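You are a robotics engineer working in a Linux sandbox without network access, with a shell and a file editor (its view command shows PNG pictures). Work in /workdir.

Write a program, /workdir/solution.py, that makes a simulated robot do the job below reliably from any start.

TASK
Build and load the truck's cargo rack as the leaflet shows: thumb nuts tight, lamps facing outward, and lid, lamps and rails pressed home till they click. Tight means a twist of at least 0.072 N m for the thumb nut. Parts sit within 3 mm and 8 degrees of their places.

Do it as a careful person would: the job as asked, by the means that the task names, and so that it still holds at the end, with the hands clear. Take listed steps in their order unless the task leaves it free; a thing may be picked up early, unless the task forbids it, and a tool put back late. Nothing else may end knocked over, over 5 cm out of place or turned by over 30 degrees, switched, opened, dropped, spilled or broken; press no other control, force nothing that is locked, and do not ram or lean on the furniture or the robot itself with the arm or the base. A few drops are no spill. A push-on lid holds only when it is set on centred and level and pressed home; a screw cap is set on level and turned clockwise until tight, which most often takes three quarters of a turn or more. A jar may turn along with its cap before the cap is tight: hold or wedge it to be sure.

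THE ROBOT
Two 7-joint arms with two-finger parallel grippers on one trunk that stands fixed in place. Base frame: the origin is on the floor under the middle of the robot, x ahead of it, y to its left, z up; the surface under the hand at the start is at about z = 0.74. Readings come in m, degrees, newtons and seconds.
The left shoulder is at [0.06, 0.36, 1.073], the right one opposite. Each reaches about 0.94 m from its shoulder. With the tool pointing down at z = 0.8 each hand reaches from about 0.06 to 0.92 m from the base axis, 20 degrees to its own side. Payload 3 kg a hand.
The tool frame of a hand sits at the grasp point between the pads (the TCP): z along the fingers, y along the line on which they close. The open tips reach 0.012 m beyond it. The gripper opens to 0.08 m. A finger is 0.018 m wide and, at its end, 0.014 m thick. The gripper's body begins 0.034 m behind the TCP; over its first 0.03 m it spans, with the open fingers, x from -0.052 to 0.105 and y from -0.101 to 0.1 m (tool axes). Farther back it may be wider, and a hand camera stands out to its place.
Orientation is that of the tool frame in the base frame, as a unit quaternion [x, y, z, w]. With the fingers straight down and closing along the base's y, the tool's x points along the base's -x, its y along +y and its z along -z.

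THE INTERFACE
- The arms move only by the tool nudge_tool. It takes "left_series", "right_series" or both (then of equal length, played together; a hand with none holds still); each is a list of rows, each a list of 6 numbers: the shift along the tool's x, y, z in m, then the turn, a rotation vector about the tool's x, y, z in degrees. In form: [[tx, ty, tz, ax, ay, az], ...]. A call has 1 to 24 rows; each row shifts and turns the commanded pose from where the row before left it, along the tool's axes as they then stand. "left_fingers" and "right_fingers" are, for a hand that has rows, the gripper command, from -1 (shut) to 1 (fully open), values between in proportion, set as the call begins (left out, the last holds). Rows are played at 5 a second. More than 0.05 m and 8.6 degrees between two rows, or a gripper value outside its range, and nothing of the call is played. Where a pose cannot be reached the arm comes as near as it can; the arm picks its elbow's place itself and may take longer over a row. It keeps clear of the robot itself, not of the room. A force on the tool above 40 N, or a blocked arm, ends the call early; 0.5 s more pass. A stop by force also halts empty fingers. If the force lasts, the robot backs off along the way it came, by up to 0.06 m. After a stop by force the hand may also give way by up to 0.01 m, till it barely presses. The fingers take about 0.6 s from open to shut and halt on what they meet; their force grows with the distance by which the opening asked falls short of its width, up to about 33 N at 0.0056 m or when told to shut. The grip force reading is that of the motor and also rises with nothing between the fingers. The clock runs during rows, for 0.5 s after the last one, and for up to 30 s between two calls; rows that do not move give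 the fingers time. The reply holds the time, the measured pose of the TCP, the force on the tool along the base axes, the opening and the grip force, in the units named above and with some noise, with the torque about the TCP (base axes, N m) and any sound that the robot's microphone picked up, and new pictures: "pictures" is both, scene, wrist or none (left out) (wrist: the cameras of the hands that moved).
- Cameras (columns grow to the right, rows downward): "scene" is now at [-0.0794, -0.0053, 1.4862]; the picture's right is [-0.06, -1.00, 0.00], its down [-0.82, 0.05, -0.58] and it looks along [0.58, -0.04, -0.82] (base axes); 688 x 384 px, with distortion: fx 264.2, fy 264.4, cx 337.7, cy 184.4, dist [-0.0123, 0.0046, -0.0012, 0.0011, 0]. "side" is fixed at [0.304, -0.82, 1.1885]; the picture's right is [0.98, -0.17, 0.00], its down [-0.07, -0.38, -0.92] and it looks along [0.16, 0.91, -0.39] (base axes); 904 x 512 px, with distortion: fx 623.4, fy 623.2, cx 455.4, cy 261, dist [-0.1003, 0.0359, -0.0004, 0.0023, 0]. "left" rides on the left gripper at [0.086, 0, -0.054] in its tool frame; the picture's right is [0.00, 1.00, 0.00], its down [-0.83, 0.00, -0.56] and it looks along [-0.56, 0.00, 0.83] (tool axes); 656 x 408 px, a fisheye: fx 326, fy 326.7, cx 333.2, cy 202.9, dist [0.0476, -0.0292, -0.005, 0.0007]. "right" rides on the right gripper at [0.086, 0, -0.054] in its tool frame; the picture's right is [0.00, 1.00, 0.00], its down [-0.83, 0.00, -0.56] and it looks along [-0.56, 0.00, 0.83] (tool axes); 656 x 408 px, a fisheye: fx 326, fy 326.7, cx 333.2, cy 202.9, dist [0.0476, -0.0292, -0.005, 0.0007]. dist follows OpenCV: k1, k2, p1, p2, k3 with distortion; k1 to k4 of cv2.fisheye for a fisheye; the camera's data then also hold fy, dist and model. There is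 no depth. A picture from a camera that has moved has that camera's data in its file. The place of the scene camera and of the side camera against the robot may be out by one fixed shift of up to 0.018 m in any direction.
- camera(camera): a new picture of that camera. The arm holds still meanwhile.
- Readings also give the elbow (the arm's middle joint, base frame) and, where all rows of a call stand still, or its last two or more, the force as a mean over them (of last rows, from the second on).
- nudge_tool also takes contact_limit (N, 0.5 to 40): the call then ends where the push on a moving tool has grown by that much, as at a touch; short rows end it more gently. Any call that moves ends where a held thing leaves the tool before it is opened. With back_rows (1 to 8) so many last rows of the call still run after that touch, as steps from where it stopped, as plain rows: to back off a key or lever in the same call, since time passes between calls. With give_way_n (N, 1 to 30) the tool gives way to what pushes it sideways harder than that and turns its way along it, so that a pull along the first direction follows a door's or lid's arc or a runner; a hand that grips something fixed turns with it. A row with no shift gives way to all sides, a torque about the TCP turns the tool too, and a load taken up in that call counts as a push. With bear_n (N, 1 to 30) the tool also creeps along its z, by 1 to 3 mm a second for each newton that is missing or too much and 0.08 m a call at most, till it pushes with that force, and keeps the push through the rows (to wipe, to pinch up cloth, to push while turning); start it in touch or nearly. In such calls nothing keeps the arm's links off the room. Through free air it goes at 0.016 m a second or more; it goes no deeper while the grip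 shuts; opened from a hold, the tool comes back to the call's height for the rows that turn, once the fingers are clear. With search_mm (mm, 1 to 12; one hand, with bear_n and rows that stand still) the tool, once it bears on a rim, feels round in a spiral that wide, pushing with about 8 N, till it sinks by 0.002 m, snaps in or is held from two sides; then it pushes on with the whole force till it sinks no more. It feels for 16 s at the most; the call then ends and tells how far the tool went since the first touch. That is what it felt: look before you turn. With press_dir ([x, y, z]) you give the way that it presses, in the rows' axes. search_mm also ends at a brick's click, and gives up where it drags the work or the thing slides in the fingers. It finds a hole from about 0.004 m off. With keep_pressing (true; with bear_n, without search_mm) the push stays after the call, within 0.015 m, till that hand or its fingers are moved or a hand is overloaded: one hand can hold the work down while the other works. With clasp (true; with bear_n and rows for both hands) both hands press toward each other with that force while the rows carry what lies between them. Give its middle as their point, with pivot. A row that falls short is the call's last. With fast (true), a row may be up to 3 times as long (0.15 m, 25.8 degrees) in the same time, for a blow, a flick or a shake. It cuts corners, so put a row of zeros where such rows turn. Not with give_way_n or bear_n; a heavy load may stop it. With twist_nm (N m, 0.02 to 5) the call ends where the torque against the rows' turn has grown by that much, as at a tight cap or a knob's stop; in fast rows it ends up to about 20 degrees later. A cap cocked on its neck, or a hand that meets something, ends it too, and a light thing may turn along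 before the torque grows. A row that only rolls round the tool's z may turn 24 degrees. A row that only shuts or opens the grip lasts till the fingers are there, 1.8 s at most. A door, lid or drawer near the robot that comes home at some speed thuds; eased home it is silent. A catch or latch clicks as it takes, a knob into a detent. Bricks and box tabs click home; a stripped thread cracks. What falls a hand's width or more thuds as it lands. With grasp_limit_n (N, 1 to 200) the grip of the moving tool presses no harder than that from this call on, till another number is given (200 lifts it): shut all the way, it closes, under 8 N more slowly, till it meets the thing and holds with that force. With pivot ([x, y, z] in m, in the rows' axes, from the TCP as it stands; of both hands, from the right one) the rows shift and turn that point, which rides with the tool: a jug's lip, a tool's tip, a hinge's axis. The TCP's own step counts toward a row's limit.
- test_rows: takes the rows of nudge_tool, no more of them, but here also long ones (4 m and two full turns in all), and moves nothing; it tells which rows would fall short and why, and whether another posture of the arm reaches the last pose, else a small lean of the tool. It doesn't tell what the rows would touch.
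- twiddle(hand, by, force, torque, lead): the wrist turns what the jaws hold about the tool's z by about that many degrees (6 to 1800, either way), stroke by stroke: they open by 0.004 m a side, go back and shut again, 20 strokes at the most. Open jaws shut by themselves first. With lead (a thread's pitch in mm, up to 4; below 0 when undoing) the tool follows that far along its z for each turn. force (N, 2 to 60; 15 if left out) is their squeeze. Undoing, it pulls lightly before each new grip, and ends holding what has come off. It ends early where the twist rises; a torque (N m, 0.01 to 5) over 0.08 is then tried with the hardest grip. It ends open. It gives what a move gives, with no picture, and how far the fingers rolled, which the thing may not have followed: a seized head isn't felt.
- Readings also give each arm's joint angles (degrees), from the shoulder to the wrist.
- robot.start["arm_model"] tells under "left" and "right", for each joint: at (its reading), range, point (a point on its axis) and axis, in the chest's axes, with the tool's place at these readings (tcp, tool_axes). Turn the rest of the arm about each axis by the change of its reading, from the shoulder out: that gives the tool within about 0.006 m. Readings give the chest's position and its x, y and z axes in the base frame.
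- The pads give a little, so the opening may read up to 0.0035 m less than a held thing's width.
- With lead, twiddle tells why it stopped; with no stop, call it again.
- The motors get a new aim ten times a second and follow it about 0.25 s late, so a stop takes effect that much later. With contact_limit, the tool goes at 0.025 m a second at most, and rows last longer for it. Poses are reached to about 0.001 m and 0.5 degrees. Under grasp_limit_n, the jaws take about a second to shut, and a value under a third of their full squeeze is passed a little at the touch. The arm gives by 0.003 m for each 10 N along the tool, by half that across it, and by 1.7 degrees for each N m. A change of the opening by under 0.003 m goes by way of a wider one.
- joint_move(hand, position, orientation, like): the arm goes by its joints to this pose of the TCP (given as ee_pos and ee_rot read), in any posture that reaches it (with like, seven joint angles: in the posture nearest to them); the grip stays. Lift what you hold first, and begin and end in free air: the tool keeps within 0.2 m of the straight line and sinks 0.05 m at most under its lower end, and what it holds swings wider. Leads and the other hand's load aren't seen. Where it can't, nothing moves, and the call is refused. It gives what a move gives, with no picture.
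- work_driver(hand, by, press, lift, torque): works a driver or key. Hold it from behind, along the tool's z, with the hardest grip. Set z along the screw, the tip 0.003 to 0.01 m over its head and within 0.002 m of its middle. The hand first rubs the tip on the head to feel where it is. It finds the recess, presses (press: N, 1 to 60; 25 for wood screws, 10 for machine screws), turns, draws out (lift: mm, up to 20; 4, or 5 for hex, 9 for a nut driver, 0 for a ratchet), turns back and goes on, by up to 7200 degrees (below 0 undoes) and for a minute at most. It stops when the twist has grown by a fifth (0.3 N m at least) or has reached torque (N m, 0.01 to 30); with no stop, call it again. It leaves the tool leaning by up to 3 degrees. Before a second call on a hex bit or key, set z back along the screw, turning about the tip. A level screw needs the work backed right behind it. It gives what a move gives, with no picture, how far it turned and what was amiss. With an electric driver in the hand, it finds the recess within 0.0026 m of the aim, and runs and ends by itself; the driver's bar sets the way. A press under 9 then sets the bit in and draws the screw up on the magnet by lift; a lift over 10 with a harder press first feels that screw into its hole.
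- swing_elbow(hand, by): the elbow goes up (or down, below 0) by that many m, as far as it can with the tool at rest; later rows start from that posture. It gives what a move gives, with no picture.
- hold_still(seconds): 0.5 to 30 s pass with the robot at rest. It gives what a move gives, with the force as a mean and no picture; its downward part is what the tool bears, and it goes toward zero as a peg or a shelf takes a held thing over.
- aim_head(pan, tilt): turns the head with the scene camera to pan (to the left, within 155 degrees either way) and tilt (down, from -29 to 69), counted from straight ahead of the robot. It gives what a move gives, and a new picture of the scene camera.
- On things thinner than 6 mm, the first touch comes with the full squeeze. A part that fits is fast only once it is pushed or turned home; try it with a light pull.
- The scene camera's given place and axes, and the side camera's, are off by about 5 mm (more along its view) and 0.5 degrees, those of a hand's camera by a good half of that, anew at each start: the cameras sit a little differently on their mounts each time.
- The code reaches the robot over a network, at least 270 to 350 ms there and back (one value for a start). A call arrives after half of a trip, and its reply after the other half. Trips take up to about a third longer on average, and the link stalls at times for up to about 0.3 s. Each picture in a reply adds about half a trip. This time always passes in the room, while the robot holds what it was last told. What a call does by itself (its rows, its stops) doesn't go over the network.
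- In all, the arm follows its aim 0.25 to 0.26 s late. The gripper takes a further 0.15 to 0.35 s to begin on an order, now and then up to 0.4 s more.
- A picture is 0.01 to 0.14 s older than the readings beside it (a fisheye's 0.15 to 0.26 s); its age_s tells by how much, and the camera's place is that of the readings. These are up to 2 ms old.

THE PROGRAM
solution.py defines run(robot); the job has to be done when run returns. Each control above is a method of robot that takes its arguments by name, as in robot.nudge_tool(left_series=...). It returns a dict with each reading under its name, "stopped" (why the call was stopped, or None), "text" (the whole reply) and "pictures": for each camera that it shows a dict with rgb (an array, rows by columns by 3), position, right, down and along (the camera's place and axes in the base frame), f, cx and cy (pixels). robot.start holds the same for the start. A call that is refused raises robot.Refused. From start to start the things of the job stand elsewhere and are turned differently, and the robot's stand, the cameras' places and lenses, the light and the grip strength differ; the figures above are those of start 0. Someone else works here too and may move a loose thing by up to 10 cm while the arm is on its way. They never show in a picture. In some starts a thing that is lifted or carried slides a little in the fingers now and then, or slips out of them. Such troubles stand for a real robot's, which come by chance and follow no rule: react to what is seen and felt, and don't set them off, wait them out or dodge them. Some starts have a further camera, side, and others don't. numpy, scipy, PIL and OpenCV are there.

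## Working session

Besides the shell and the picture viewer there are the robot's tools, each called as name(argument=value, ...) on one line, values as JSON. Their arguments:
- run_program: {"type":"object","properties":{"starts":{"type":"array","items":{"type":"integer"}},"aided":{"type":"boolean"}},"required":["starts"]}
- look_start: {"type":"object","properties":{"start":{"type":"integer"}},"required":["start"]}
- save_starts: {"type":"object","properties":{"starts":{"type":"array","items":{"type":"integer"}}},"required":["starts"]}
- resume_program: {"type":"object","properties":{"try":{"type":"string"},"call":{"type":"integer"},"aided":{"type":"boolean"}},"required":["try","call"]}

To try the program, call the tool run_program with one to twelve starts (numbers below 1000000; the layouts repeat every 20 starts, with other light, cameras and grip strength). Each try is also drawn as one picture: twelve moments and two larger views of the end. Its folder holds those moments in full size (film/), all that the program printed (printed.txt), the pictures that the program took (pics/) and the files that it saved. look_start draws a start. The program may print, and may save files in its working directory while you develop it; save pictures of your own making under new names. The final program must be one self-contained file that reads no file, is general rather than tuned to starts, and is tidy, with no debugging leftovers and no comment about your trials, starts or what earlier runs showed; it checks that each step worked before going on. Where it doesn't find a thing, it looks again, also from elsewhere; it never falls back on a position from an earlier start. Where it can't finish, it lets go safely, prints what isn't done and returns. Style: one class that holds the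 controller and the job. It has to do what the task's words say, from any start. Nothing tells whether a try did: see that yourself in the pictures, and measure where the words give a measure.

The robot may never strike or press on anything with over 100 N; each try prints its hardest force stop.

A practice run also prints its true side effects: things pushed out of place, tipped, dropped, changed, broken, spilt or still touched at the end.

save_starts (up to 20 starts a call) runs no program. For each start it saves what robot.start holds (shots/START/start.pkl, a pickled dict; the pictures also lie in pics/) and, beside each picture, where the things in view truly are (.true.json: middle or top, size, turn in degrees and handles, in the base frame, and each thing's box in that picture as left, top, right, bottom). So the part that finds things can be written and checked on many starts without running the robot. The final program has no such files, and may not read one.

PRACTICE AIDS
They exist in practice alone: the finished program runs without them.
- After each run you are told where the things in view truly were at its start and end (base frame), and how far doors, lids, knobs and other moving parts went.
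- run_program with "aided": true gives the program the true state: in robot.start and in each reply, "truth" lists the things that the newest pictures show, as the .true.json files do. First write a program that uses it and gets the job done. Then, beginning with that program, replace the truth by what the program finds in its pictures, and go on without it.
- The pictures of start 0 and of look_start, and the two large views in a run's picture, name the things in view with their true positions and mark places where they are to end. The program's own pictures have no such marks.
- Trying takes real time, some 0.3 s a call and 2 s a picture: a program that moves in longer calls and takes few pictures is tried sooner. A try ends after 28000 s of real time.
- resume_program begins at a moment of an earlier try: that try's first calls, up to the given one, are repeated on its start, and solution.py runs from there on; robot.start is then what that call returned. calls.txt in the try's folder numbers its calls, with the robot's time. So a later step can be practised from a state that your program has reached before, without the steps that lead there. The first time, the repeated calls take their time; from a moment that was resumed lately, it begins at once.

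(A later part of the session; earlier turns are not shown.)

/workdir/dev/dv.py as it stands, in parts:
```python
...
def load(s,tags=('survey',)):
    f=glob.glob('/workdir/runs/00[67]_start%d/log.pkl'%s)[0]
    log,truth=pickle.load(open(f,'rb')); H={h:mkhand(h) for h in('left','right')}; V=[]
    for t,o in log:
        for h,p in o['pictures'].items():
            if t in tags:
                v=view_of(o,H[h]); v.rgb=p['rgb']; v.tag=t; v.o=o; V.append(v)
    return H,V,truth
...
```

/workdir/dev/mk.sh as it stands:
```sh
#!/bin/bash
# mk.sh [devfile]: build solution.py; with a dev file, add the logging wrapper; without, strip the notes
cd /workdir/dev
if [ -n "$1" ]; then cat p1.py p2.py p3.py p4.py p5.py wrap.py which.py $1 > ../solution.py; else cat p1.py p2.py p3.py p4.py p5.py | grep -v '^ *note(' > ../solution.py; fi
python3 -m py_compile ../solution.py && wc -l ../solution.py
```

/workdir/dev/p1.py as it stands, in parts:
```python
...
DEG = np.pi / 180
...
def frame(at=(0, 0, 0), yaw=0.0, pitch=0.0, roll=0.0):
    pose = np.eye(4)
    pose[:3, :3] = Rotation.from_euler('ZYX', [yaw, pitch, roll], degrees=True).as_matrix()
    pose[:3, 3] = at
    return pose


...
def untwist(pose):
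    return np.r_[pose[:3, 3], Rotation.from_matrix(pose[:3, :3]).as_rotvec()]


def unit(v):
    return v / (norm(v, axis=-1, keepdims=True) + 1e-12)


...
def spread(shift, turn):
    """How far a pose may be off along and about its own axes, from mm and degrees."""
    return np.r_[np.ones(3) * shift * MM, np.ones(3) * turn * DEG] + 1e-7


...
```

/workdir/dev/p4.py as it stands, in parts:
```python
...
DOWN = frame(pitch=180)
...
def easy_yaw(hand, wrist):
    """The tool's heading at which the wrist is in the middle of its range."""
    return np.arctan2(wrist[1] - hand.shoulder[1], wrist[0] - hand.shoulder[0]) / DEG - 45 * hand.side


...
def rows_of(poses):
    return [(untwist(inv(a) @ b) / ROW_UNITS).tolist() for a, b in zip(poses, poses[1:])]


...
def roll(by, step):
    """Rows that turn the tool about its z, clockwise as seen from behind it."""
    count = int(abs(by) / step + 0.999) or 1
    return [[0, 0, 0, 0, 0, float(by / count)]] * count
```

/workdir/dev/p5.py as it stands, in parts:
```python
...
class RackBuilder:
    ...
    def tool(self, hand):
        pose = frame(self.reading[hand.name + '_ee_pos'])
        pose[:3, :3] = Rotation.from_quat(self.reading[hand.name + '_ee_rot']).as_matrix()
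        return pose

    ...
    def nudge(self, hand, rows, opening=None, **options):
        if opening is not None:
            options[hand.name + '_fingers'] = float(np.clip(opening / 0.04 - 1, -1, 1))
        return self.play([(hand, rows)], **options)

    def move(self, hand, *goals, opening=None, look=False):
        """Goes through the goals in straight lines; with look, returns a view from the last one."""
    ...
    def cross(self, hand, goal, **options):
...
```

```bash
cd /workdir/dev; cat p3.py wrap.py which.py x0.py ed.py sm.py lg.py dv.py fake.py sw.py
```

```text
# ---------------------------------------------------------------- finding things

CELL = 0.003
TABLE = np.moveaxis(np.mgrid[0.15:0.93:CELL, -0.54:0.6:CELL, 0:1][..., 0], 0, -1)


def new_thing(kind, pose):
    """A part in a hand has that hand; one that is mounted has its step and its place on the deck."""
    return Bag(kind=kind, model=kind.model, pose=pose, score=0, hand=None, step=None, place=None,
               examined=False, doubtful=False)


def middle_of(thing):
    return apply(thing.pose, thing.model.middle)


def best_first(things):
    return sorted(things, key=lambda thing: -thing.score)


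def best_views(views, thing, count):
    """The nearest views that show a thing well inside the picture and clear of the fingers."""
    def distance(view):
        middle = apply(seen_pose(view, thing), thing.model.middle)
        uv = pixels(view, middle)
        plain = in_picture(view, uv, 25) and (uv[1] < 265 or abs(uv[0] - view.centre[0]) < 80)
        return norm(middle) + (0 if plain else 1)
    return [view for view in sorted(views, key=distance)[:count] if distance(view) < 1]


def patch(view, thing, scene):
    """What a picture shows round a thing, and what the rest of the scene would show there."""
    middle = apply(seen_pose(view, thing), thing.model.middle)
    half = (thing.model.radius + 5 * MM) / norm(middle)
    marks = np.linspace(-half, half, int(np.clip(2 * half * view.focal[0], 16, 40 + 500 * thing.model.radius)))
    right = unit(np.cross([0, 1, 0], middle))
    rays = unit(unit(middle) + marks[:, None] * right + marks[:, None, None] * np.cross(unit(middle), right))
    uv = pixels(view, rays)
    blur = max(0.6, 0.9 / ((marks[1] - marks[0]) * view.focal[0]))
    rest = trace(view, [t for t in [*view.fingers, *scene] if t is not thing], rays.reshape(-1, 3))
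    return Bag(view=view, rays=rays, seen=features(sample(view.image, uv)), rest=rest, blur=blur,
               valid=in_picture(view, uv))


def merit(patches, thing):
    """How much better the pictures are explained with a thing than without it, up to 1."""
    gain, stake = 0, 1e-6
    for p in patches:
        colour, depth = trace(p.view, [thing], p.rays.reshape(-1, 3), p.rest)
        near = cv2.dilate((depth < p.rest[1]).reshape(p.valid.shape).astype(np.uint8), np.ones((7, 7))) * p.valid
        with_it, without = (unlike(p.seen, features(cv2.GaussianBlur(c.reshape(p.rays.shape), (0, 0), p.blur)))
                            for c in (colour, p.rest[0]))
        gain += ((without - with_it) * near).sum()
        stake += ((np.maximum(without, with_it) + 0.05) * near).sum()
    return gain / stake


def over_table(view, cells, steep=0.6):
    """Which cells over the table a picture shows, their rays, their distances and their features."""
    eye = eye_pose(view)
    seen = apply(inv(eye), cells)
    far, uv = norm(seen, axis=-1), pixels(view, seen)
    shown = in_picture(view, uv) & (eye[2, 3] - cells[..., 2] > steep * far)
    column, row = np.rint(uv[shown]).astype(int).T
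    return shown, unit(seen[shown]), far[shown], features(view.image[row, column])


def evidence(views, scene, paint, cells):
    """For each cell, how much better a paint explains the pictures than the scene does."""
    total, count = np.zeros((2, *cells.shape[:2]), np.float32)
    wanted = features(0.9 * np.array(PAINTS[paint]))
    for view in views:
        shown, rays, far, seen = over_table(view, cells)
        colour, depth = trace(view, [*view.fingers, *scene], rays)
        free = depth > far - 5 * MM
        total[shown] += (unlike(seen, features(colour)) - unlike(seen, wanted)) * free
        count[shown] += free
    return total / (count + 0.3)


def peaks(field, length, width):
    """Cells and headings where an oblong of that size stands out from all four of its sides, best first."""
    radius = np.hypot(length, width) / 2
    marks = np.arange(-int(radius / CELL) - 5, int(radius / CELL) + 6) * CELL
    yaws = np.arange(0, 180, min(30, 6 * MM / radius / DEG))
    scores = []
    for yaw in yaws * DEG:
        u = marks[:, None] * np.cos(yaw) + marks * np.sin(yaw)
        v = marks * np.cos(yaw) - marks[:, None] * np.sin(yaw)
        within = abs(u) < length / 2, abs(v) < width / 2
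        shapes = [within[0] & within[1]]
        shapes += [within[1] & (abs(s * u - length / 2 - 9 * MM) < 4 * MM) for s in (-1, 1)]
        shapes += [within[0] & (abs(s * v - width / 2 - 9 * MM) < 4 * MM) for s in (-1, 1)]
        inside, *sides = (cv2.filter2D(field, -1, (k / k.sum()).astype(np.float32)) for k in shapes)
        scores.append(np.minimum(2 * inside, inside - np.max(sides, 0)))
    score, turn = np.max(scores, 0), np.argmax(scores, 0)
    cells = zip(*np.nonzero((score == ndimage.maximum_filter(score, 9)) & (score > 0.05)))
    return [(cell, yaws[turn[cell]]) for cell in sorted(cells, key=lambda cell: -score[cell])]


def settle(thing, starts, views, scene, limits, reach):
    """Fits a thing from several poses and keeps the best. Returns how well it agrees, up to 1."""
    thing.pose = starts[0]
    if not views:
        return 0
    middles = [apply(seen_pose(views[0], t), t.model.middle) for t in [thing, *scene]]
    scene = [t for t, middle in zip(scene, middles[1:])
             if norm(middle - middles[0]) < t.model.radius + thing.model.radius + 0.05]
    patches = [patch(view, thing, scene) for view in views]
    for reaches, keep in (((reach, reach, 0.6 * reach), 3), ((0.6 * reach, 3, 2, 2), 1)):
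        results = []
        for start in starts:
            thing.pose = start
            share = fit([(view, thing) for view in views], [(thing, limits)], scene, reaches)
            results.append(((share + merit(patches, thing)) / 2, thing.pose))
        scores, starts = zip(*sorted(results, key=lambda result: -result[0])[:keep])
    thing.pose = starts[0]
    return scores[0]


def discover(kind, tries, views, scene, ground, rest, limits):
    """Things of a kind that rest on the ground in that way and that the scene doesn't hold yet, best first."""
    size = np.ptp(apply(rest, kind.model.corners), axis=0)
    turns = np.arange(0, 360 if tilt(rest) else kind.period or 1, 45 if kind.model.radius < 0.04 else 180)
    found = []
    for cell, yaw in peaks(evidence(views, scene, kind.paint, ground + [0, 0, 0.7 * size[2]]), *size[:2])[:tries]:
        starts = [frame(ground[cell], yaw + turn) @ rest for turn in turns]
        thing = new_thing(kind, starts[0])
        thing.score = settle(thing, starts, best_views(views, thing, 4), scene + found, limits,
                             6 + 40 * kind.model.radius)
        if thing.score > 0.2:
            found.append(thing)
    return best_first(found)


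def leaflets(views, table):
    """Points on the leaflets, which lean back from a line where white meets the table."""
    white, wood, count = np.zeros((3, *TABLE.shape[:2]))
    for view in views:
        shown, rays, far, hue = over_table(view, TABLE + [0, 0, table], 0.5)
        free = trace(view, view.fingers, rays)[1] > far
        white[shown] += free & (hue[:, 1] - hue[:, 0] > 0.15) & (hue[:, 2] > -0.05)
        wood[shown] += free & (norm(hue[:, :2], axis=1) < 0.12)
        count[shown] += free
    foot = (np.roll(white > 0.7 * count, -2, 0) & np.roll(wood > 0.6 * count, 2, 0)).astype(np.uint8)
    lines = cv2.HoughLinesP(foot, 1, DEG, 30, minLineLength=int(0.15 / CELL), maxLineGap=int(0.06 / CELL))
    points = [np.zeros((0, 3))]
    for line in [] if lines is None else lines[:, 0]:
        a, b = sorted((TABLE[line[1], line[0]], TABLE[line[3], line[2]]), key=lambda end: end[1])
        along = unit(b - a)
        if along[1] > 0.6:
            slope = np.cross(along, [0, 0, 0.5]) + [0, 0, 0.87]
            s, t = np.meshgrid(np.arange(-0.01, norm(b - a) + 0.015, 0.01), np.arange(0, 0.33, 0.01))
            points.append(a + [0, 0, table] + s.reshape(-1, 1) * along + t.reshape(-1, 1) * slope)
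    return np.unique(np.round(np.concatenate(points) / 0.006), axis=0) * 0.006


# ======== dev wrapper
import pickle, time, traceback, os
LOG = []; LINES = []; JOB = [None]; T0 = time.time()
def fmt(a):
    if isinstance(a, (float, np.floating)): return '%.4g' % a
    if isinstance(a, np.ndarray): return '[' + ' '.join('%.3g' % x if abs(x) > 0.095 or x == 0 else '%.2f' % x for x in a.ravel()) + ']'
    return str(a)
def note(*a):
    LINES.append('      ## ' + ' '.join(fmt(x) for x in a)); open('trace.txt', 'a').write(LINES[-1] + '\n')
def state():
    j = JOB[0]
    return dict(mounts={h.name: h.camera.pose for h in j.hands}, table=j.table,
                scene=[(t.kind.name, t.pose, t.hand.name if t.hand else None, t.place, t.step) for t in j.scene])
class Spy:
    def __init__(s, robot): s.r = robot; s.start = robot.start; s.Refused = robot.Refused; s.n = 0; s.f = open('log.pkl', 'wb')
    def __getattr__(s, name):
        def call(**kw):
            st = state(); s.n += 1
            o = getattr(s.r, name)(**kw)
            hs = [h for h in ('left', 'right') if h + '_series' in kw or kw.get('hand') == h]; h = hs[0] if hs else 'left'
            known = set(s.start) | {'stopped', 'left_mean force', 'right_mean force'}
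            extra = [l.replace('the force on the tool changed by as much as was asked; the commanded pose now lies on the row\'s line, as far along as the tool got', 'CONTACT') for l in o['text'].split('\n') if l.split(':')[0] not in known and 'joints allow' not in l]
            opt = {k: (len(v) if 'series' in k else np.round(v, 2).tolist() if not isinstance(v, (str, bool)) else v) for k, v in kw.items() if v is not False and not (k == 'pictures' and v == 'none')}
            line = '%d t%.0f/%.0f %s %s' % (s.n, o.get('time', 0), time.time() - T0, name[:5], ' '.join('%s=%s' % (k.replace('_series', '').replace('left_', '').replace('right_', '')[:7], v) for k, v in opt.items()))
            if h + '_ee_pos' in o:
                line += ' -> %s F%s M%s w%.1f q3,7=%s' % (np.round(np.array(o[h + '_ee_pos']) * 1000, 1).tolist(), o.get(h + '_mean force', o[h + '_ft_force']), o[h + '_moment'], o[h + '_gripper_width'] * 1000, [round(o[h + '_joint angles'][k]) for k in (2, 6)])
            open('trace.txt', 'a').write(line.replace(', ', ',') + (' | ' + ' | '.join(extra) if extra else '') + '\n')
            pics = {c: {**p, 'rgb': cv2.imencode('.png', p['rgb'])[1]} for c, p in o['pictures'].items()}
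            pickle.dump((s.n, name, kw, {**o, 'pictures': pics}, st), s.f); s.f.flush()
            return o
        return call
def run(robot):
    spy = Spy(robot); job = JOB[0] = RackBuilder(spy)
    try:
        DEV(job, robot)
    except Exception:
        print(traceback.format_exc()[-700:])
    pickle.dump((spy.n + 1, 'end', {}, {'pictures': {}}, state()), spy.f); spy.f.close()
def WHICH(robot):
    T = {0: (0.6218, 0.6374), 1: (0.6686, 0.4539), 2: (0.5021, 0.4587), 3: (0.5247, 0.4838), 4: (0.5999, 0.5411), 5: (0.4812, 0.652), 6: (0.6142, 0.5371), 7: (0.5973, 0.6482), 8: (0.5936, 0.5829), 9: (0.482, 0.4765), 10: (0.4961, 0.6318), 11: (0.5716, 0.4386), 12: (0.5514, 0.5325), 13: (0.6477, 0.5582), 14: (0.4813, 0.4671), 15: (0.6219, 0.5444), 16: (0.5461, 0.5283), 17: (0.6388, 0.4744), 18: (0.6081, 0.5462), 19: (0.478, 0.5588)}
    return min(T, key=lambda s: abs(T[s][0] - robot.start["left_ee_pos"][0]) + abs(T[s][1] - robot.start["right_ee_pos"][0]))
BEAR = {}
def DEV(job, robot):
    if WHICH(robot) % 2: BEAR['bear_n'] = 8
    job.build()
"""tiny edit helper: sub(file, old, new)"""
def sub(f, old, new, n=1):
    s = open('/workdir/dev/' + f).read()
    assert s.count(old) >= 1 and (n == 0 or s.count(old) == n), (f, s.count(old), old)
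    open('/workdir/dev/' + f, 'w').write(s.replace(old, new))
"""one line per part from trace.txt;  sm.py [-q] RUN...   (-q: only lines with something unusual)"""
import sys,re,glob
def nums(s): return [float(x) for x in re.findall(r'-?\d+\.?\d*(?:e-?\d+)?',s)]
def v(a,idx): return ','.join('%.1f'%a[i] for i in idx)
Q='-q' in sys.argv
for f in [f for run in sys.argv[1:] if run[0]!='-' for f in sorted(glob.glob('/workdir/runs/%s/trace.txt'%run))]:
    out=['== '+f.split('/')[-2]]; n=0; sb=0; fin=[]
    for l in open(f):
        l=l.strip()
        if not l.startswith('##'):
            n=int(l.split()[0])
            for w in ('thud','pop','crack'):
                if 'heard' in l and w in l.split('heard')[1]: out[-1]+=' '+w.upper()
            continue
        k,*r=l[3:].split(' ',1); r=r[0] if r else ''; a=nums(r)
        if k=='PART':
            m=re.match(r'(.*) (left|right) (\S+)',r); out.append('%3d %-6s %s c%.0f'%(n+1,m[1].split()[-1][:6] if 'can' not in m[1] else m[1][:5],m[2][0],float(m[3]))+(' TILT%.0f'%a[-3] if a[-3]>1 else '')+(' lean%.0f>%.0f'%(a[-2],a[-1]) if abs(a[-2])+abs(a[-1])>1 else ''))
        elif k=='look': out[-1]+=' L%.2f'%a[0]+('(%s)'%v(a,(1,2,6)) if max(abs(a[1]),abs(a[2]),abs(a[6])/3)>2 else '')
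        elif k=='grip': out[-1]+=' G%.1f'%a[0]+('(%s)'%v(a,(1,2,3)) if max(map(abs,a[1:4]))>2 else '')
        elif k=='deck': out[-1]+=' D%.2f'%a[0]+('(%s)'%v(a,(1,2,6)) if max(abs(a[1]),abs(a[2]),abs(a[6])*2)>2 else '')
        elif k=='held': out[-1]+=' H%.2f'%a[0]+(' SLID%.2f(%s)'%(a[7],v(a,(8,9,10))) if a[7]>a[0]+0.05 else '')
        elif k=='at':
            s=' @%s%s'%(v(a,(0,1,2)),'*'*int(a[6]))
            if not out[-1].endswith(s): out[-1]+=s
        elif k=='check':
            if ' C0' in out[-1][-30:] or ' C-' in out[-1][-30:] or fin or out[-1].count(' D')>=3 and 'rail' in out[-1] and ' C' in out[-1]: fin.append('%s %.2f'%(r.split(']')[1].split()[-1][:4],a[0]))
            else: out[-1]+=' C%.2f'%a[0]+('(%s)'%v(a,(1,2,3,6)) if max(abs(a[1]),abs(a[2]),abs(a[3]),abs(a[6])/2)>2 else '')
        elif k=='screwed': out[-1]+=' S'+r
        elif k=='SETBACK':
            out[-1]+=' !!%d %s'%(n,r[:60]); sb+=1
            if sb>5: break
        elif k in('known','found','sweep'): pass
        elif k in('guess','examine'): out.append('      %d %s %s'%(n,k.upper(),r))
        else: out[-1]+=' %s:%s'%(k.upper(),r[:100])
    if Q: out=[o for i,o in enumerate(out) if i==0 or re.search('!!|SLID|POP|THUD|CRACK|GUESS|EXAMINE|TILT|PRESS| c[2-9]\\d|[LHCD]0\\.[012]',o) or o.count(' H')>1]
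    print('\n'.join(out)+('\n   final: '+', '.join(fin) if fin else ''))
"""read dev logs back into views and scenes"""
from dv import *
from rd import readlog
def tl(o,h):
    p=frame(o[h+'_ee_pos']); p[:3,:3]=Rotation.from_quat(o[h+'_ee_rot']).as_matrix(); return p
class Log:
    def __init__(s,run):
        s.L=readlog(glob.glob('/workdir/runs/%s/log.pkl'%run)[0]); s.by={l[0]:l for l in s.L}
        s.H={h:mkhand(h) for h in('left','right')}
        for h in s.H: s.H[h].camera.pose=s.L[-1][4]['mounts'][h]
    def view(s,n,h=None):
        o=s.by[n][3]; h=h or list(o['pictures'])[0]
        p=o['pictures'][h]; p={**p,'rgb':cv2.imdecode(p['rgb'],1)}
        v=view_of({**o,'pictures':{h:p}},s.H[h]); v.rgb=p['rgb']; v.o=o; v.n=n; return v
    def scene(s,n):
        n=min(k for k in s.by if k>=n)
        K={**KINDS,'deck':PLATFORM}
        return [Bag(kind=K[k],model=K[k].model,pose=p,hand=s.H.get(h),place=(pl+[None])[0],step=(pl+[None,None])[1],examined=False,score=0) for k,p,h,*pl in s.by[n][4]['scene']]
    def pics(s): return [l[0] for l in s.L if l[3]['pictures']]
"""dev helpers"""
import pickle,glob,sys,time
for f in ('p1','p2','p3','p4','p5'):
    try: exec(open('/workdir/dev/%s.py'%f).read())
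    except FileNotFoundError: pass
from geo import save,sheet,label,gam
np.set_printoptions(precision=2,suppress=True,linewidth=200)
def mkhand(n): return Bag(name=n,camera=Bag(pose=MOUNT.copy()),wood=np.array([130,110,85.],np.float32))
def load(s,tags=('survey',)):
    f=glob.glob('/workdir/runs/00[67]_start%d/log.pkl'%s)[0]
    log,truth=pickle.load(open(f,'rb')); H={h:mkhand(h) for h in('left','right')}; V=[]
    for t,o in log:
        for h,p in o['pictures'].items():
            if t in tags:
                v=view_of(o,H[h]); v.rgb=p['rgb']; v.tag=t; v.o=o; V.append(v)
    return H,V,truth
STARTS=[0,1,2,3,105,106,108,112,113,115,117,119]
def overlay(v,things,centre=None,half=None,size=400,g=0.75,scene=(),step=None):
    C=eye_pose(v); P=[]
    for t in things:
        G=seen_pose(v,t); X,_=outline(t.model,inv(G)[:3,3],step or (half/22 if half else 0.002)); c=apply(G,X)
        P.append(c[trace(v,[*things,*scene],unit(c))[1]>norm(c,axis=1)-0.0008])
    c=np.concatenate(P) if P else np.zeros((0,3))
    if half is None:
        k=size/656; im=cv2.resize(gam(v.rgb,g),None,fx=k,fy=k,interpolation=cv2.INTER_CUBIC); uv=(pixels(v,c)+.5)*k-.5
    else:
        o=apply(seen_pose(v,things[0]),things[0].model.middle) if centre is None else apply(inv(C),centre)
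        a=unit(o); up=C[2,:3]; r=unit(np.cross(a,up)); d=np.cross(a,r)
        s=(np.arange(size)-size/2+.5)*2*half/size
        m=pixels(v,o+s[None,:,None]*r+s[:,None,None]*d).astype(np.float32)
        im=gam(cv2.remap(v.rgb,m[...,0],m[...,1],cv2.INTER_CUBIC),g)
        q=c*(norm(o)/(c@a))[:,None]; uv=np.c_[q@r,q@d]*size/2/half+size/2-.5
    for u in uv:
        if np.all(abs(u)<5000): cv2.circle(im,(int(u[0]*16),int(u[1]*16)),10,(0,255,0),-1,cv2.LINE_AA,4)
    return im

MODELS={'cargo rack deck':DECK,'sand ladder':LADDER,'red jerry can':CANS['red'],'green jerry can':CANS['green'],'blue jerry can':CANS['blue'],'model cool box':BOX,'model gas bottle':BOTTLE,'model fire extinguisher':EXTINGUISHER,'model tool chest':CHEST,'thumb nut':NUT,'cool box lid':LID,'model spot lamp':LAMP}
def from_truth(t): return Bag(name=t['name'],model=MODELS[t['name']],pose=frame((*t['centre'][:2],t['foot_top_z'][0]),t['yaw']),hand=None)
"""offline smoke test: replay the survey of a logged run, then plan every step"""
from lg import *
def note(*a): print('  ##',*[np.round(x,3) if isinstance(x,(float,np.ndarray)) else x for x in a])
import builtins
run=sys.argv[1]; L=Log(run)
st=pickle.load(open('/workdir/shots/%d/start.pkl'%(int(run.split('start')[1])%20),'rb'))
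class R:
    start=st; Refused=KeyError; n=0
    def nudge_tool(s,**kw):
        s.n+=1; o=L.by[s.n][3]
        return {**o,'pictures':{h:{**p,'rgb':cv2.imdecode(p['rgb'],1)} for h,p in o['pictures'].items()}}
RackBuilder.take_stock.__globals__['note']=note
job=RackBuilder(R()); t=time.time()
import os
if os.path.exists('/tmp/st_%s.pkl'%run) and len(sys.argv)<3:
    job.table,job.boards,job.spots,sc=pickle.load(open('/tmp/st_%s.pkl'%run,'rb')); job.scene=[new_thing({**KINDS,'deck':PLATFORM}[k],p) for k,p in sc]; job.deck=job.scene[0]
else:
    job.take_stock(); pickle.dump((job.table,job.boards,job.spots,[(t.kind.name,t.pose) for t in job.scene]),open('/tmp/st_%s.pkl'%run,'wb'))
for k,(sort,place) in enumerate(STEPS):
    t=time.time()
    goals=[(job.deck.pose@place@frame(yaw=turn),0) for turn in range(0,360,sort.period or 30)]
    part,way=min(((p,job.plan(p,goals)) for p in job.scene if p.kind is sort and p.step is None),key=lambda c:c[1].cost+200*min(0.08,norm([(job.deck.pose@at)[:3,3] for o,at in STEPS if o is sort]-c[0].pose[:3,3],axis=1).min()))
    print(sort.name,way.hand.name,'%.1f'%way.cost,'lean %.0f w%.0f'%(180-tilt(part.pose@way.grip.pose),way.grip.width*1000),'%.1fs'%(time.time()-t))
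    if way.cost>10:
        for nm,pose,more in (('pick',part.pose,10),('place',way.goal,4)):
            b=hand_boxes(way.grip.width,way.grip.width+more*MM); tool=pose@way.grip.pose
            print('    ',nm,tool[:3,3],[(t.kind.name,round(g*1000,1)) for t in job.scene if t is not part for g in [clearance(tool,b,surface(t))] if g<0.008],'boards %.1f'%(clearance(tool,b,job.boards)*1000))
    job.mount(part,k,inv(job.deck.pose)@way.goal)
    if 'nut' in sort.name: h,y=job.sweep(apply(part.pose,[0,0,0.0175]),0.029); print('   sweep',h.name,y[0],y[-1])
from lg import *
def swivel(o,h):
    S=np.array([0.06,0.36*(1 if h=='left' else -1),1.073]); T=tl(o,h); W=T[:3,3]-0.21*T[:3,2]; E=np.array(o[h+'_elbow'])
    a=unit(W-S); n=unit(np.cross([0,0,1],a)); e=E-S
    return np.arctan2(e@n,e@np.cross(a,n))/DEG
if __name__=='__main__':
  for run in sys.argv[1:]:
    L=Log(run)
    for h in ('left','right'):
        last=None; out=[]
        for n,name,kw,o,st in L.L[:-1]:
            s=swivel(o,h)
            if last is None or abs(s-last)>9: out.append('%d:%.0f(q7 %.0f)'%(n,s,o[h+'_joint angles'][6])); last=s
        print(run,h,' '.join(out))
```

View /workdir/v/a.png

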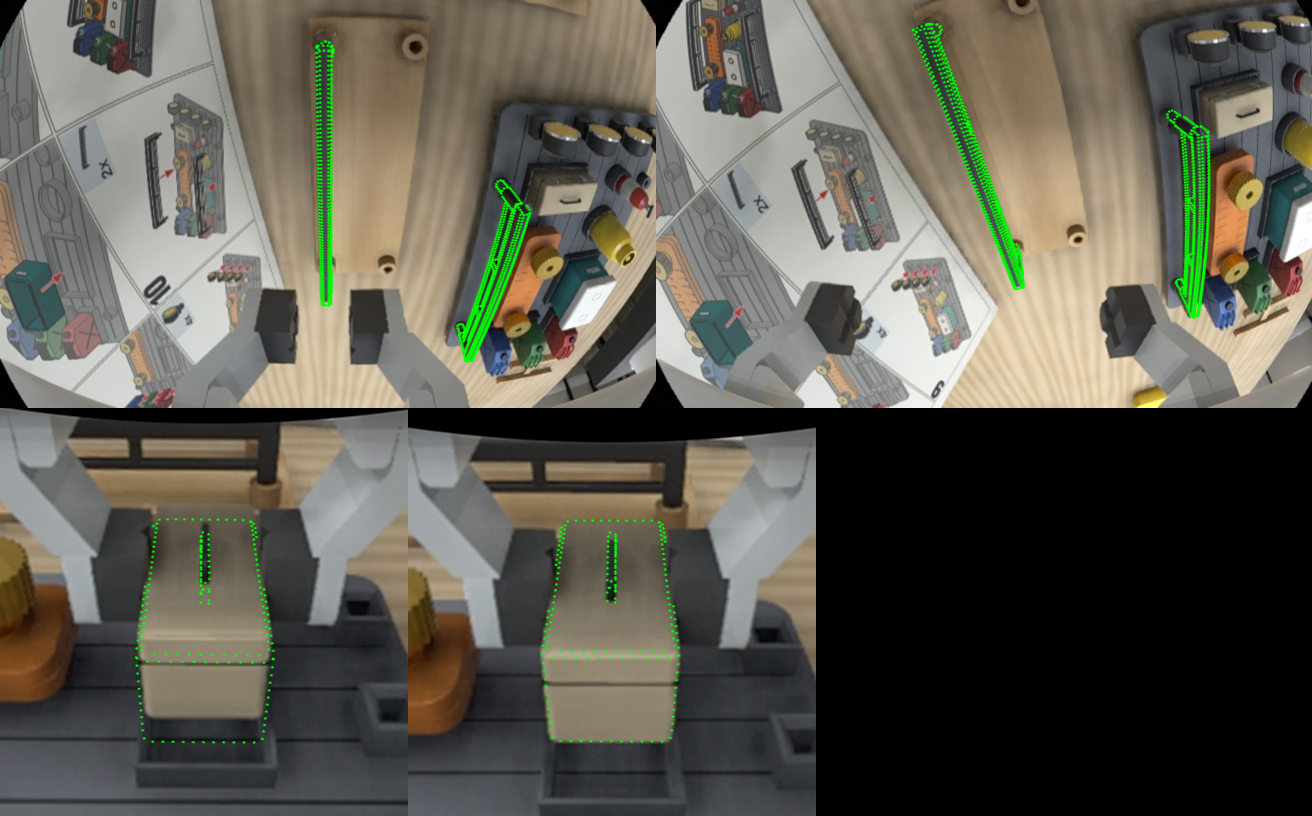

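```bash
cd /workdir/dev; python3 -c "
import pickle
st=pickle.load(open('/workdir/shots/0/start.pkl','rb'))
import pprint; pprint.pprint(st['arm_model'],width=200,compact=True)
print([k for k in st])
"; cat geo.py | head -60; ls ../runs
```

```text
{'left': {'at': [5.57, 4.23, 2.82, 115.46, -0.24, 60.31, 8.52],
          'axis': [[0.0, 0.0, -1.0], [0.097, 0.9953, 0.0], [-0.0735, 0.0072, -0.9973], [0.1458, 0.9893, -0.0036], [-0.8591, 0.1285, 0.4954], [0.1479, 0.989, 0.0], [0.0, 0.0, 1.0]],
          'point': [[0.06, 0.36, 0.0], [0.06, 0.36, 0.0], [0.0832, 0.3577, 0.3151], [0.1646, 0.3457, 0.3091], [0.535, 0.2907, 0.1905], [0.535, 0.2907, 0.1905], [0.622, 0.2777, 0.0835]],
          'range': [[-164.0, 164.0], [-99.0, 99.0], [-164.0, 164.0], [6.0, 174.0], [-164.0, 164.0], [-33.0, 179.0], [-209.0, 119.0]],
          'slides': [False, False, False, False, False, False, False],
          'tcp': [0.622, 0.2777, -0.0165],
          'tool_axes': [[-1.0, -0.0003, 0.0], [-0.0003, 1.0, 0.0], [0.0, 0.0, -1.0]]},
 'right': {'at': [5.92, 8.96, 2.78, 114.8, -0.52, 56.25, 8.94],
           'axis': [[0.0, 0.0, 1.0], [-0.1031, 0.9947, 0.0], [0.155, 0.0161, 0.9878], [-0.1507, 0.9886, 0.0076], [0.8213, 0.1294, -0.5557], [-0.1557, 0.9878, 0.0], [-0.0001, 0.0, -1.0]],
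           'point': [[0.06, -0.36, 0.0], [0.06, -0.36, 0.0], [0.109, -0.3549, 0.3121], [0.1895, -0.3425, 0.2993], [0.5503, -0.2865, 0.1545], [0.5503, -0.2865, 0.1545], [0.6372, -0.2728, 0.0475]],
           'range': [[-164.0, 164.0], [-99.0, 99.0], [-164.0, 164.0], [6.0, 174.0], [-164.0, 164.0], [-33.0, 179.0], [-209.0, 119.0]],
           'slides': [False, False, False, False, False, False, False],
           'tcp': [0.6372, -0.2728, -0.0525],
           'tool_axes': [[-1.0, -0.0003, 0.0001], [-0.0003, 1.0, 0.0], [-0.0001, 0.0, -1.0]]}}
['stopped', 'text', 'time', 'left_ee_pos', 'left_ee_rot', 'left_ft_force', 'left_moment', 'left_gripper_width', 'left_finger_force', 'left_joint angles', 'left_elbow', 'right_ee_pos', 'right_ee_rot', 'right_ft_force', 'right_moment', 'right_gripper_width', 'right_finger_force', 'right_joint angles', 'right_elbow', 'chest position', 'chest axes', 'head pan, tilt', 'pictures', 'arm_model']
import numpy as np, cv2, pickle, json
def ray(p,uv):
    uv=np.asarray(uv,float).reshape(-1,1,2)
    K=np.array([[p['f'],0,p['cx']],[0,p['fy'],p['cy']],[0,0,1]])
    d=np.array(p['dist'],float)
    n=(cv2.fisheye.undistortPoints(uv,K,d) if p['model']=='fisheye' else cv2.undistortPoints(uv,K,d)).reshape(-1,2)
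    M=np.array([p['right'],p['down'],p['along']])
    v=np.c_[n,np.ones(len(n))]@M
    return v/np.linalg.norm(v,axis=1,keepdims=True)
def hit(p,uv,z):
    v=ray(p,uv); o=np.array(p['position'])
    return o+v*((z-o[2])/v[:,2])[:,None]
def tri(ps,uvs):
    A=np.zeros((3,3));b=np.zeros(3)
    for p,uv in zip(ps,uvs):
        v=ray(p,uv)[0];M=np.eye(3)-np.outer(v,v);A+=M;b+=M@np.array(p['position'])
    return np.linalg.solve(A,b)
def proj(p,X):
    X=np.asarray(X,float); sh=X.shape[:-1]
    M=np.array([p['right'],p['down'],p['along']])
    c=(X.reshape(-1,3)-np.array(p['position']))@M.T
    d=p['dist']
    if p['model']=='fisheye':
        r=np.hypot(c[:,0],c[:,1])+1e-12; t=np.arctan2(r,c[:,2]); t2=t*t
        s=t*(1+t2*(d[0]+t2*(d[1]+t2*(d[2]+t2*d[3]))))/r
        x,y=c[:,0]*s,c[:,1]*s
    else:
        a,b=c[:,0]/c[:,2],c[:,1]/c[:,2]; r2=a*a+b*b
        s=1+r2*(d[0]+r2*(d[1]+r2*d[4]))
        x=a*s+2*d[2]*a*b+d[3]*(r2+2*a*a); y=b*s+d[2]*(r2+2*b*b)+2*d[3]*a*b
    return np.stack([p['f']*x+p['cx'],p['fy']*y+p['cy']],-1).reshape(*sh,2)
def plane(p,o,ex,ey,w,h,res):
    u,v=np.meshgrid((np.arange(w)-w/2+.5)*res,(np.arange(h)-h/2+.5)*res)
    X=np.array(o)+u[...,None]*np.array(ex)+v[...,None]*np.array(ey)
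    m=proj(p,X).astype(np.float32)
    return cv2.remap(p['rgb'],m[...,0],m[...,1],cv2.INTER_CUBIC)
def save(n,im): cv2.imwrite(n,im[...,::-1])
def gam(i,g=0.7,k=1.1): return np.clip(255*(i/255.)**g*k,0,255).astype(np.uint8)
def crop(p,X,half=0.03,size=300):
    # perspective re-projection centred on X, upright
    X=np.array(X,float); a=X-np.array(p['position']); a/=np.linalg.norm(a)
    r=np.cross(a,[0,0,1.0]) if abs(a[2])<0.98 else -np.array(p['right'])
    r=r-a*(r@a); r/=np.linalg.norm(r); d=np.cross(a,r)
    return plane(p,X,r,d,size,size,2*half/size)
def sheet(ims,n):
    ims=list(ims); ims+= [np.zeros_like(ims[0])]*(-len(ims)%n)
    return np.vstack([np.hstack(ims[i:i+n]) for i in range(0,len(ims),n)])
def label(im,t):
    im=im.copy(); cv2.putText(im,str(t),(3,14),0,0.5,(255,255,0),1); return im
def grid(im,res,step=0.01):
    im=im.copy(); h,w=im.shape[:2]
    for k in range(-40,41):
        x=int(round(w/2+k*step/res-.5)); y=int(round(h/2-k*step/res-.5))
        if 0<=x<w: cv2.line(im,(x,0),(x,8),(255,0,0),1); cv2.putText(im,str(int(round(k*step*1000))),(x-10,20),0,0.35,(255,0,0),1)
        if 0<=y<h: cv2.line(im,(0,y),(8,y),(255,0,0),1); cv2.putText(im,str(int(round(k*step*1000))),(10,y+4),0,0.35,(255,0,0),1)
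    return im
002_start1
003_start0
004_start0
005_start0
006_start0
006_start1
006_start2
006_start3
007_start105
007_start106
007_start108
007_start112
007_start113
007_start115
007_start117
007_start119
008_start0
008_start1
008_start2
008_start3
009_start2
010_start0
011_start0
012_start24
012_start25
012_start26
012_start27
012_start28
012_start29
013_start0
013_start1
013_start2
013_start3
013_start4
013_start5
014_start30
014_start31
014_start32
014_start33
014_start34
014_start35
```

```bash
cd /workdir/dev; python3 sw.py 014_start32 014_start35 | cut -c1-900; grep -h -o "| .*" ../runs/014_start30/trace.txt | sed 's/[0-9.]\+/N/g' | sort | uniq -c | sort -rn | cut -c1-330 | head -12
```

```text
014_start32 left 1:0(q7 3) 12:13(q7 -51) 35:-3(q7 84) 38:36(q7 -149) 40:-5(q7 83) 42:34(q7 -149) 44:-5(q7 82) 46:34(q7 -150) 48:-6(q7 82) 50:33(q7 -150) 52:-6(q7 81) 54:33(q7 -150) 56:-7(q7 81) 58:33(q7 -150) 60:-7(q7 81) 62:33(q7 -150) 64:-7(q7 81) 66:18(q7 -64) 68:-7(q7 80) 70:17(q7 -51) 74:-6(q7 81) 81:15(q7 -102) 90:-7(q7 81) 93:34(q7 -152) 95:-7(q7 81) 97:34(q7 -152) 99:-7(q7 81) 101:35(q7 -152) 103:-6(q7 82) 105:35(q7 -152) 107:-7(q7 82) 109:35(q7 -152) 111:-7(q7 81) 113:35(q7 -152) 115:-8(q7 81) 117:35(q7 -152) 119:-7(q7 82) 121:21(q7 -65) 123:-7(q7 82) 125:19(q7 -53) 129:-6(q7 82) 140:10(q7 -60) 172:-1(q7 -23) 247:17(q7 -53) 267:2(q7 45) 269:12(q7 -11)
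014_start32 right 1:-1(q7 25) 177:-14(q7 -36) 183:-2(q7 0) 187:-17(q7 -108) 192:-1(q7 -11) 196:-14(q7 -70) 214:-2(q7 29) 241:-17(q7 -126) 246:13(q7 -35)
014_start35 left 1:-0(q7 3) 12:14(q7 -45) 17:5(q7 -67) 21:15(q7 -44) 35:-2(q7 85) 38:37(q7 -148) 40:-4(q7 84) 42:34(q7 -148) 44:-4(q7 83) 46:34(q7 -149) 48:-5(q7 82) 50:35(q7 -149) 52:-5(q7 82) 54:34(q7 -149) 56:-5(q7 82) 58:33(q7 -148) 60:-5(q7 82) 62:33(q7 -150) 64:-6(q7 82) 66:20(q7 -63) 68:-5(q7 82) 70:18(q7 -50) 74:-6(q7 82) 81:7(q7 -36) 140:-2(q7 -111) 151:-13(q7 14) 165:30(q7 5) 214:4(q7 6) 215:-18(q7 -8) 216:21(q7 22) 217:6(q7 38) 219:-16(q7 13) 220:29(q7 4)
014_start35 right 1:-1(q7 26) 94:31(q7 60) 96:-7(q7 -170) 98:26(q7 63) 100:-12(q7 -165) 102:22(q7 66) 104:-17(q7 -162) 106:19(q7 69) 108:-19(q7 -159) 110:17(q7 71) 112:-22(q7 -157) 114:15(q7 72) 116:-24(q7 -156) 118:13(q7 74) 120:-25(q7 -154) 122:-1(q7 -7) 124:-27(q7 -153) 126:-4(q7 -15) 130:-28(q7 -152) 137:16(q7 -38) 166:-7(q7 4) 168:-18(q7 29) 170:-35(q7 -18) 175:-22(q7 6) 176:-7(q7 -7) 177:-17(q7 30) 185:-2(q7 35) 246:-14(q7 -38) 260:-1(q7 2) 270:-13(q7 -89) 285:-2(q7 -39) 298:-19(q7 -49) 316:-6(q7 49) 318:-25(q7 -112) 320:17(q7 -38)
      5 | left hand out of reach, approached as far as the arm can: row N (row N: the arm would meet the robot's body; short by N m and N degrees)
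      1 | left hand out of reach, approached as far as the arm can: row N (row N: joint N at its end (N is at the shoulder); short by N m and N degrees)
```

```bash
cd /workdir/dev; cat > x5.py <<'EOF'
BEAR = {}
def swivel(job, hand):
    T = job.tool(hand); W = T[:3,3]-0.21*T[:3,2]; E = np.array(job.reading[hand.name+'_elbow'])
    a = unit(W-hand.shoulder); n = unit(np.cross([0,0,1],a)); e = E-hand.shoulder
    return np.arctan2(e@n,e@np.cross(a,n))/DEG
def DEV(job, robot):
    L, R = job.hands
    def show(tag, h): print(tag, 't%.1f' % job.reading['time'], 'sw %.0f' % swivel(job, h), np.round(job.reading[h.name+'_joint angles']).astype(int).tolist(), np.round(untwist(inv(h.aim) @ job.tool(h)) / spread(1, 1), 1).tolist())
    def call(name, **kw):
        try:
            o = getattr(job.robot, name)(**kw); job.reading.update(o)
            known = set(robot.start)
            print(name, [l[:300] for l in o['text'].split('\n') if l.split(':')[0] not in known], [k for k in o if k not in known])
        except robot.Refused as e: print(name, 'REFUSED', e)
    job.move(R, frame((0.46, -0.45, 1.3)) @ DOWN); show('park', R)
    p = np.array([0.5, 0.05, 0.95]); e = easy_yaw(L, p)
    job.move(L, frame(p, e) @ DOWN); show('mid', L)
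    for amp in (96, 114, 132):
        job.nudge(L, roll(-amp, 23))
        for k in range(4):
            job.nudge(L, roll(2 * amp, 20)); 
            if k == 3: show('cw %d' % amp, L)
            job.nudge(L, roll(-2 * amp, 23))
        show('ccw', L)
        call('swing_elbow', hand='left', by=0.3); show('swung', L)
        job.nudge(L, roll(amp, 23)); show('mid', L)
    for q in ((0.33, 0.36, 0.87), (0.36, -0.36, 0.87), (0.3, -0.25, 0.87), (0.85, -0.4, 0.87)):
        call('test_rows', left_series=rows_of([L.aim, frame(q, easy_yaw(L, q)) @ DOWN]))
    q = (0.36, -0.36, 0.9); job.move(L, frame(q, easy_yaw(L, q)) @ DOWN); show('far', L)
    job.move(L, frame((0.46, 0.45, 1.3)) @ DOWN); show('park', L)
    job.move(R, frame((0.46, -0.3, 0.95)) @ DOWN); show('down', R)
    call('joint_move', hand='right', position=[0.46, -0.45, 1.3], orientation=[0, 1, 0, 0], like=[-13, -25, 0, 110, 0, 95, -13]); R.aim = frame((0.46, -0.45, 1.3)) @ DOWN; show('jm', R)
EOF
./mk.sh x5.py
```

```text
1407 ../solution.py
```

run_program(starts=[10], aided=true)

```text
start 10: the program ran to its end; ended at 110 s after 43 calls; force stops 0; side effects: none; picture: runs/015_start10/film.png
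truly, at the start (base frame, m): cargo rack deck middle [0.433, 0.16, 0.762], turned -87.0 degrees; sand ladder middle [0.288, 0.358, 0.752], turned -85.0 degrees; sand ladder middle [0.35, 0.363, 0.752], turned -85.0 degrees; red jerry can middle [0.407, 0.463, 0.764], turned 11.0 degrees; green jerry can middle [0.295, 0.072, 0.764], turned 110.0 degrees; blue jerry can middle [0.69, 0.448, 0.764], turned 170.0 degrees; model cool box middle [0.369, -0.046, 0.755], turned -150.0 degrees; model gas bottle middle [0.577, 0.037, 0.763], turned -23.0 degrees; model fire extinguisher middle [0.417, -0.104, 0.763], turned 111.0 degrees; model tool chest middle [0.528, -0.12, 0.751], turned 82.0 degrees; thumb nut middle [0.463, 0.326, 0.748], turned 147.0 degrees; thumb nut middle [0.289, 0.219, 0.748], turned -76.0 degrees; cool box lid middle [0.311, -0.15, 0.747], turned 44.0 degrees; model spot lamp middle [0.644, 0.052, 0.757], turned -72.0 degrees; model spot lamp middle [0.281, -0.077, 0.757], turned -143.0 degrees; model spot lamp middle [0.404, -0.15, 0.757], turned 100.0 degrees
truly, at the end (base frame, m): cargo rack deck middle [0.433, 0.16, 0.762], turned -87.0 degrees; sand ladder middle [0.288, 0.358, 0.752], turned -85.0 degrees; sand ladder middle [0.35, 0.363, 0.752], turned -85.0 degrees; red jerry can middle [0.407, 0.463, 0.764], turned 11.0 degrees; green jerry can middle [0.295, 0.072, 0.764], turned 110.0 degrees; blue jerry can middle [0.69, 0.448, 0.764], turned 170.0 degrees; model cool box middle [0.369, -0.046, 0.755], turned -150.0 degrees; model gas bottle middle [0.577, 0.037, 0.763], turned -23.0 degrees; model fire extinguisher middle [0.417, -0.104, 0.763], turned 111.0 degrees; model tool chest middle [0.528, -0.12, 0.751], turned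 82.0 degrees; thumb nut middle [0.463, 0.326, 0.748], turned 147.0 degrees; thumb nut middle [0.289, 0.219, 0.748], turned -76.0 degrees; cool box lid middle [0.311, -0.15, 0.747], turned 44.0 degrees; model spot lamp middle [0.644, 0.052, 0.757], turned -72.0 degrees; model spot lamp middle [0.281, -0.077, 0.757], turned -143.0 degrees; model spot lamp middle [0.404, -0.15, 0.757], turned 100.0 degrees
park t3.0 sw -5 [-2, -25, -8, 110, -3, 94, -10] [0.3, -1.2, 0.4, 0.0, -0.1, 0.0]
mid t5.4 sw 2 [22, 8, 13, 128, -3, 45, -43] [-0.8, -0.3, -0.1, 0.1, 0.3, 0.1]
cw 96 t26.6 sw 3 [15, 8, 20, 128, -4, 44, -139] [0.0, 0.1, 0.0, 0.0, -0.1, 0.4]
ccw t29.2 sw 1 [28, 8, 8, 128, -2, 44, 52] [-0.1, -0.5, 0.0, -0.2, -0.1, -0.2]
swing_elbow ['left hand out of reach, approached as far as the arm can: row 1'] ['left hand out of reach, approached as far as the arm can']
swung t30.4 sw 1 [28, 8, 8, 128, -2, 44, 52] [-0.2, -0.4, 0.0, -0.1, -0.0, 0.3]
mid t32.2 sw 2 [20, 8, 15, 128, -3, 44, -43] [0.0, -0.1, 0.6, -0.0, 0.1, 0.4]
cw 114 t55.5 sw 4 [10, 8, 25, 128, -5, 44, -156] [-0.1, -0.1, 0.5, 0.2, -0.1, 0.4]
ccw t58.4 sw 1 [26, 8, 9, 128, -2, 44, 70] [-0.5, -0.1, -0.4, -0.0, -0.1, -0.3]
swing_elbow ['left hand out of reach, approached as far as the arm can: row 1'] ['left hand out of reach, approached as far as the arm can']
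swung t59.5 sw 1 [26, 8, 9, 128, -2, 44, 70] [-0.6, 0.0, -0.4, 0.0, -0.2, 0.2]
mid t61.5 sw 3 [18, 8, 17, 128, -3, 44, -43] [0.2, -0.4, -0.1, 0.1, -0.0, 0.3]
cw 132 t87.8 sw 4 [10, 8, 25, 128, -5, 44, -174] [-0.4, 0.3, -0.3, -0.0, 0.0, 0.5]
ccw t91.0 sw 1 [28, 8, 7, 128, -2, 44, 88] [-0.2, 0.2, -0.3, -0.1, -0.0, -0.1]
swing_elbow ['left hand out of reach, approached as far as the arm can: row 1'] ['left hand out of reach, approached as far as the arm can']
swung t92.1 sw 1 [28, 8, 7, 128, -2, 44, 88] [-0.1, 0.2, -0.3, -0.1, -0.0, 0.1]
mid t94.2 sw 3 [19, 8, 17, 128, -3, 44, -43] [-0.1, -0.2, -0.3, 0.1, 0.0, 0.4]
test_rows ['every row is in reach'] ['every row is in reach']
test_rows ['every row is in reach'] ['every row is in reach']
test_rows ['every row is in reach'] ['every row is in reach']
test_rows ['left hand would fall short: row 1 (row 1: the arm is stretched; short by 0.3 m and 4.0 degrees; no clear posture reaches the last pose from here)'] ['left hand would fall short']
far t99.0 sw 20 [56, 58, 21, 57, -18, 68, -38] [-0.3, 0.9, 0.1, 0.2, -0.0, 0.0]
park t104.2 sw 8 [4, -25, -13, 110, -5, 95, -8] [1.1, 0.4, 0.7, 0.2, -0.1, 0.2]
down t107.5 sw 1 [4, -13, 4, 154, 2, 40, 8] [-0.1, 1.2, 1.2, -0.0, 0.0, -0.0]
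joint_move [] []
jm t109.8 sw 0 [-12, -24, -1, 110, 0, 94, -12] [0.0, 0.1, 0.3, 0.0, -0.1, 0.0]
```

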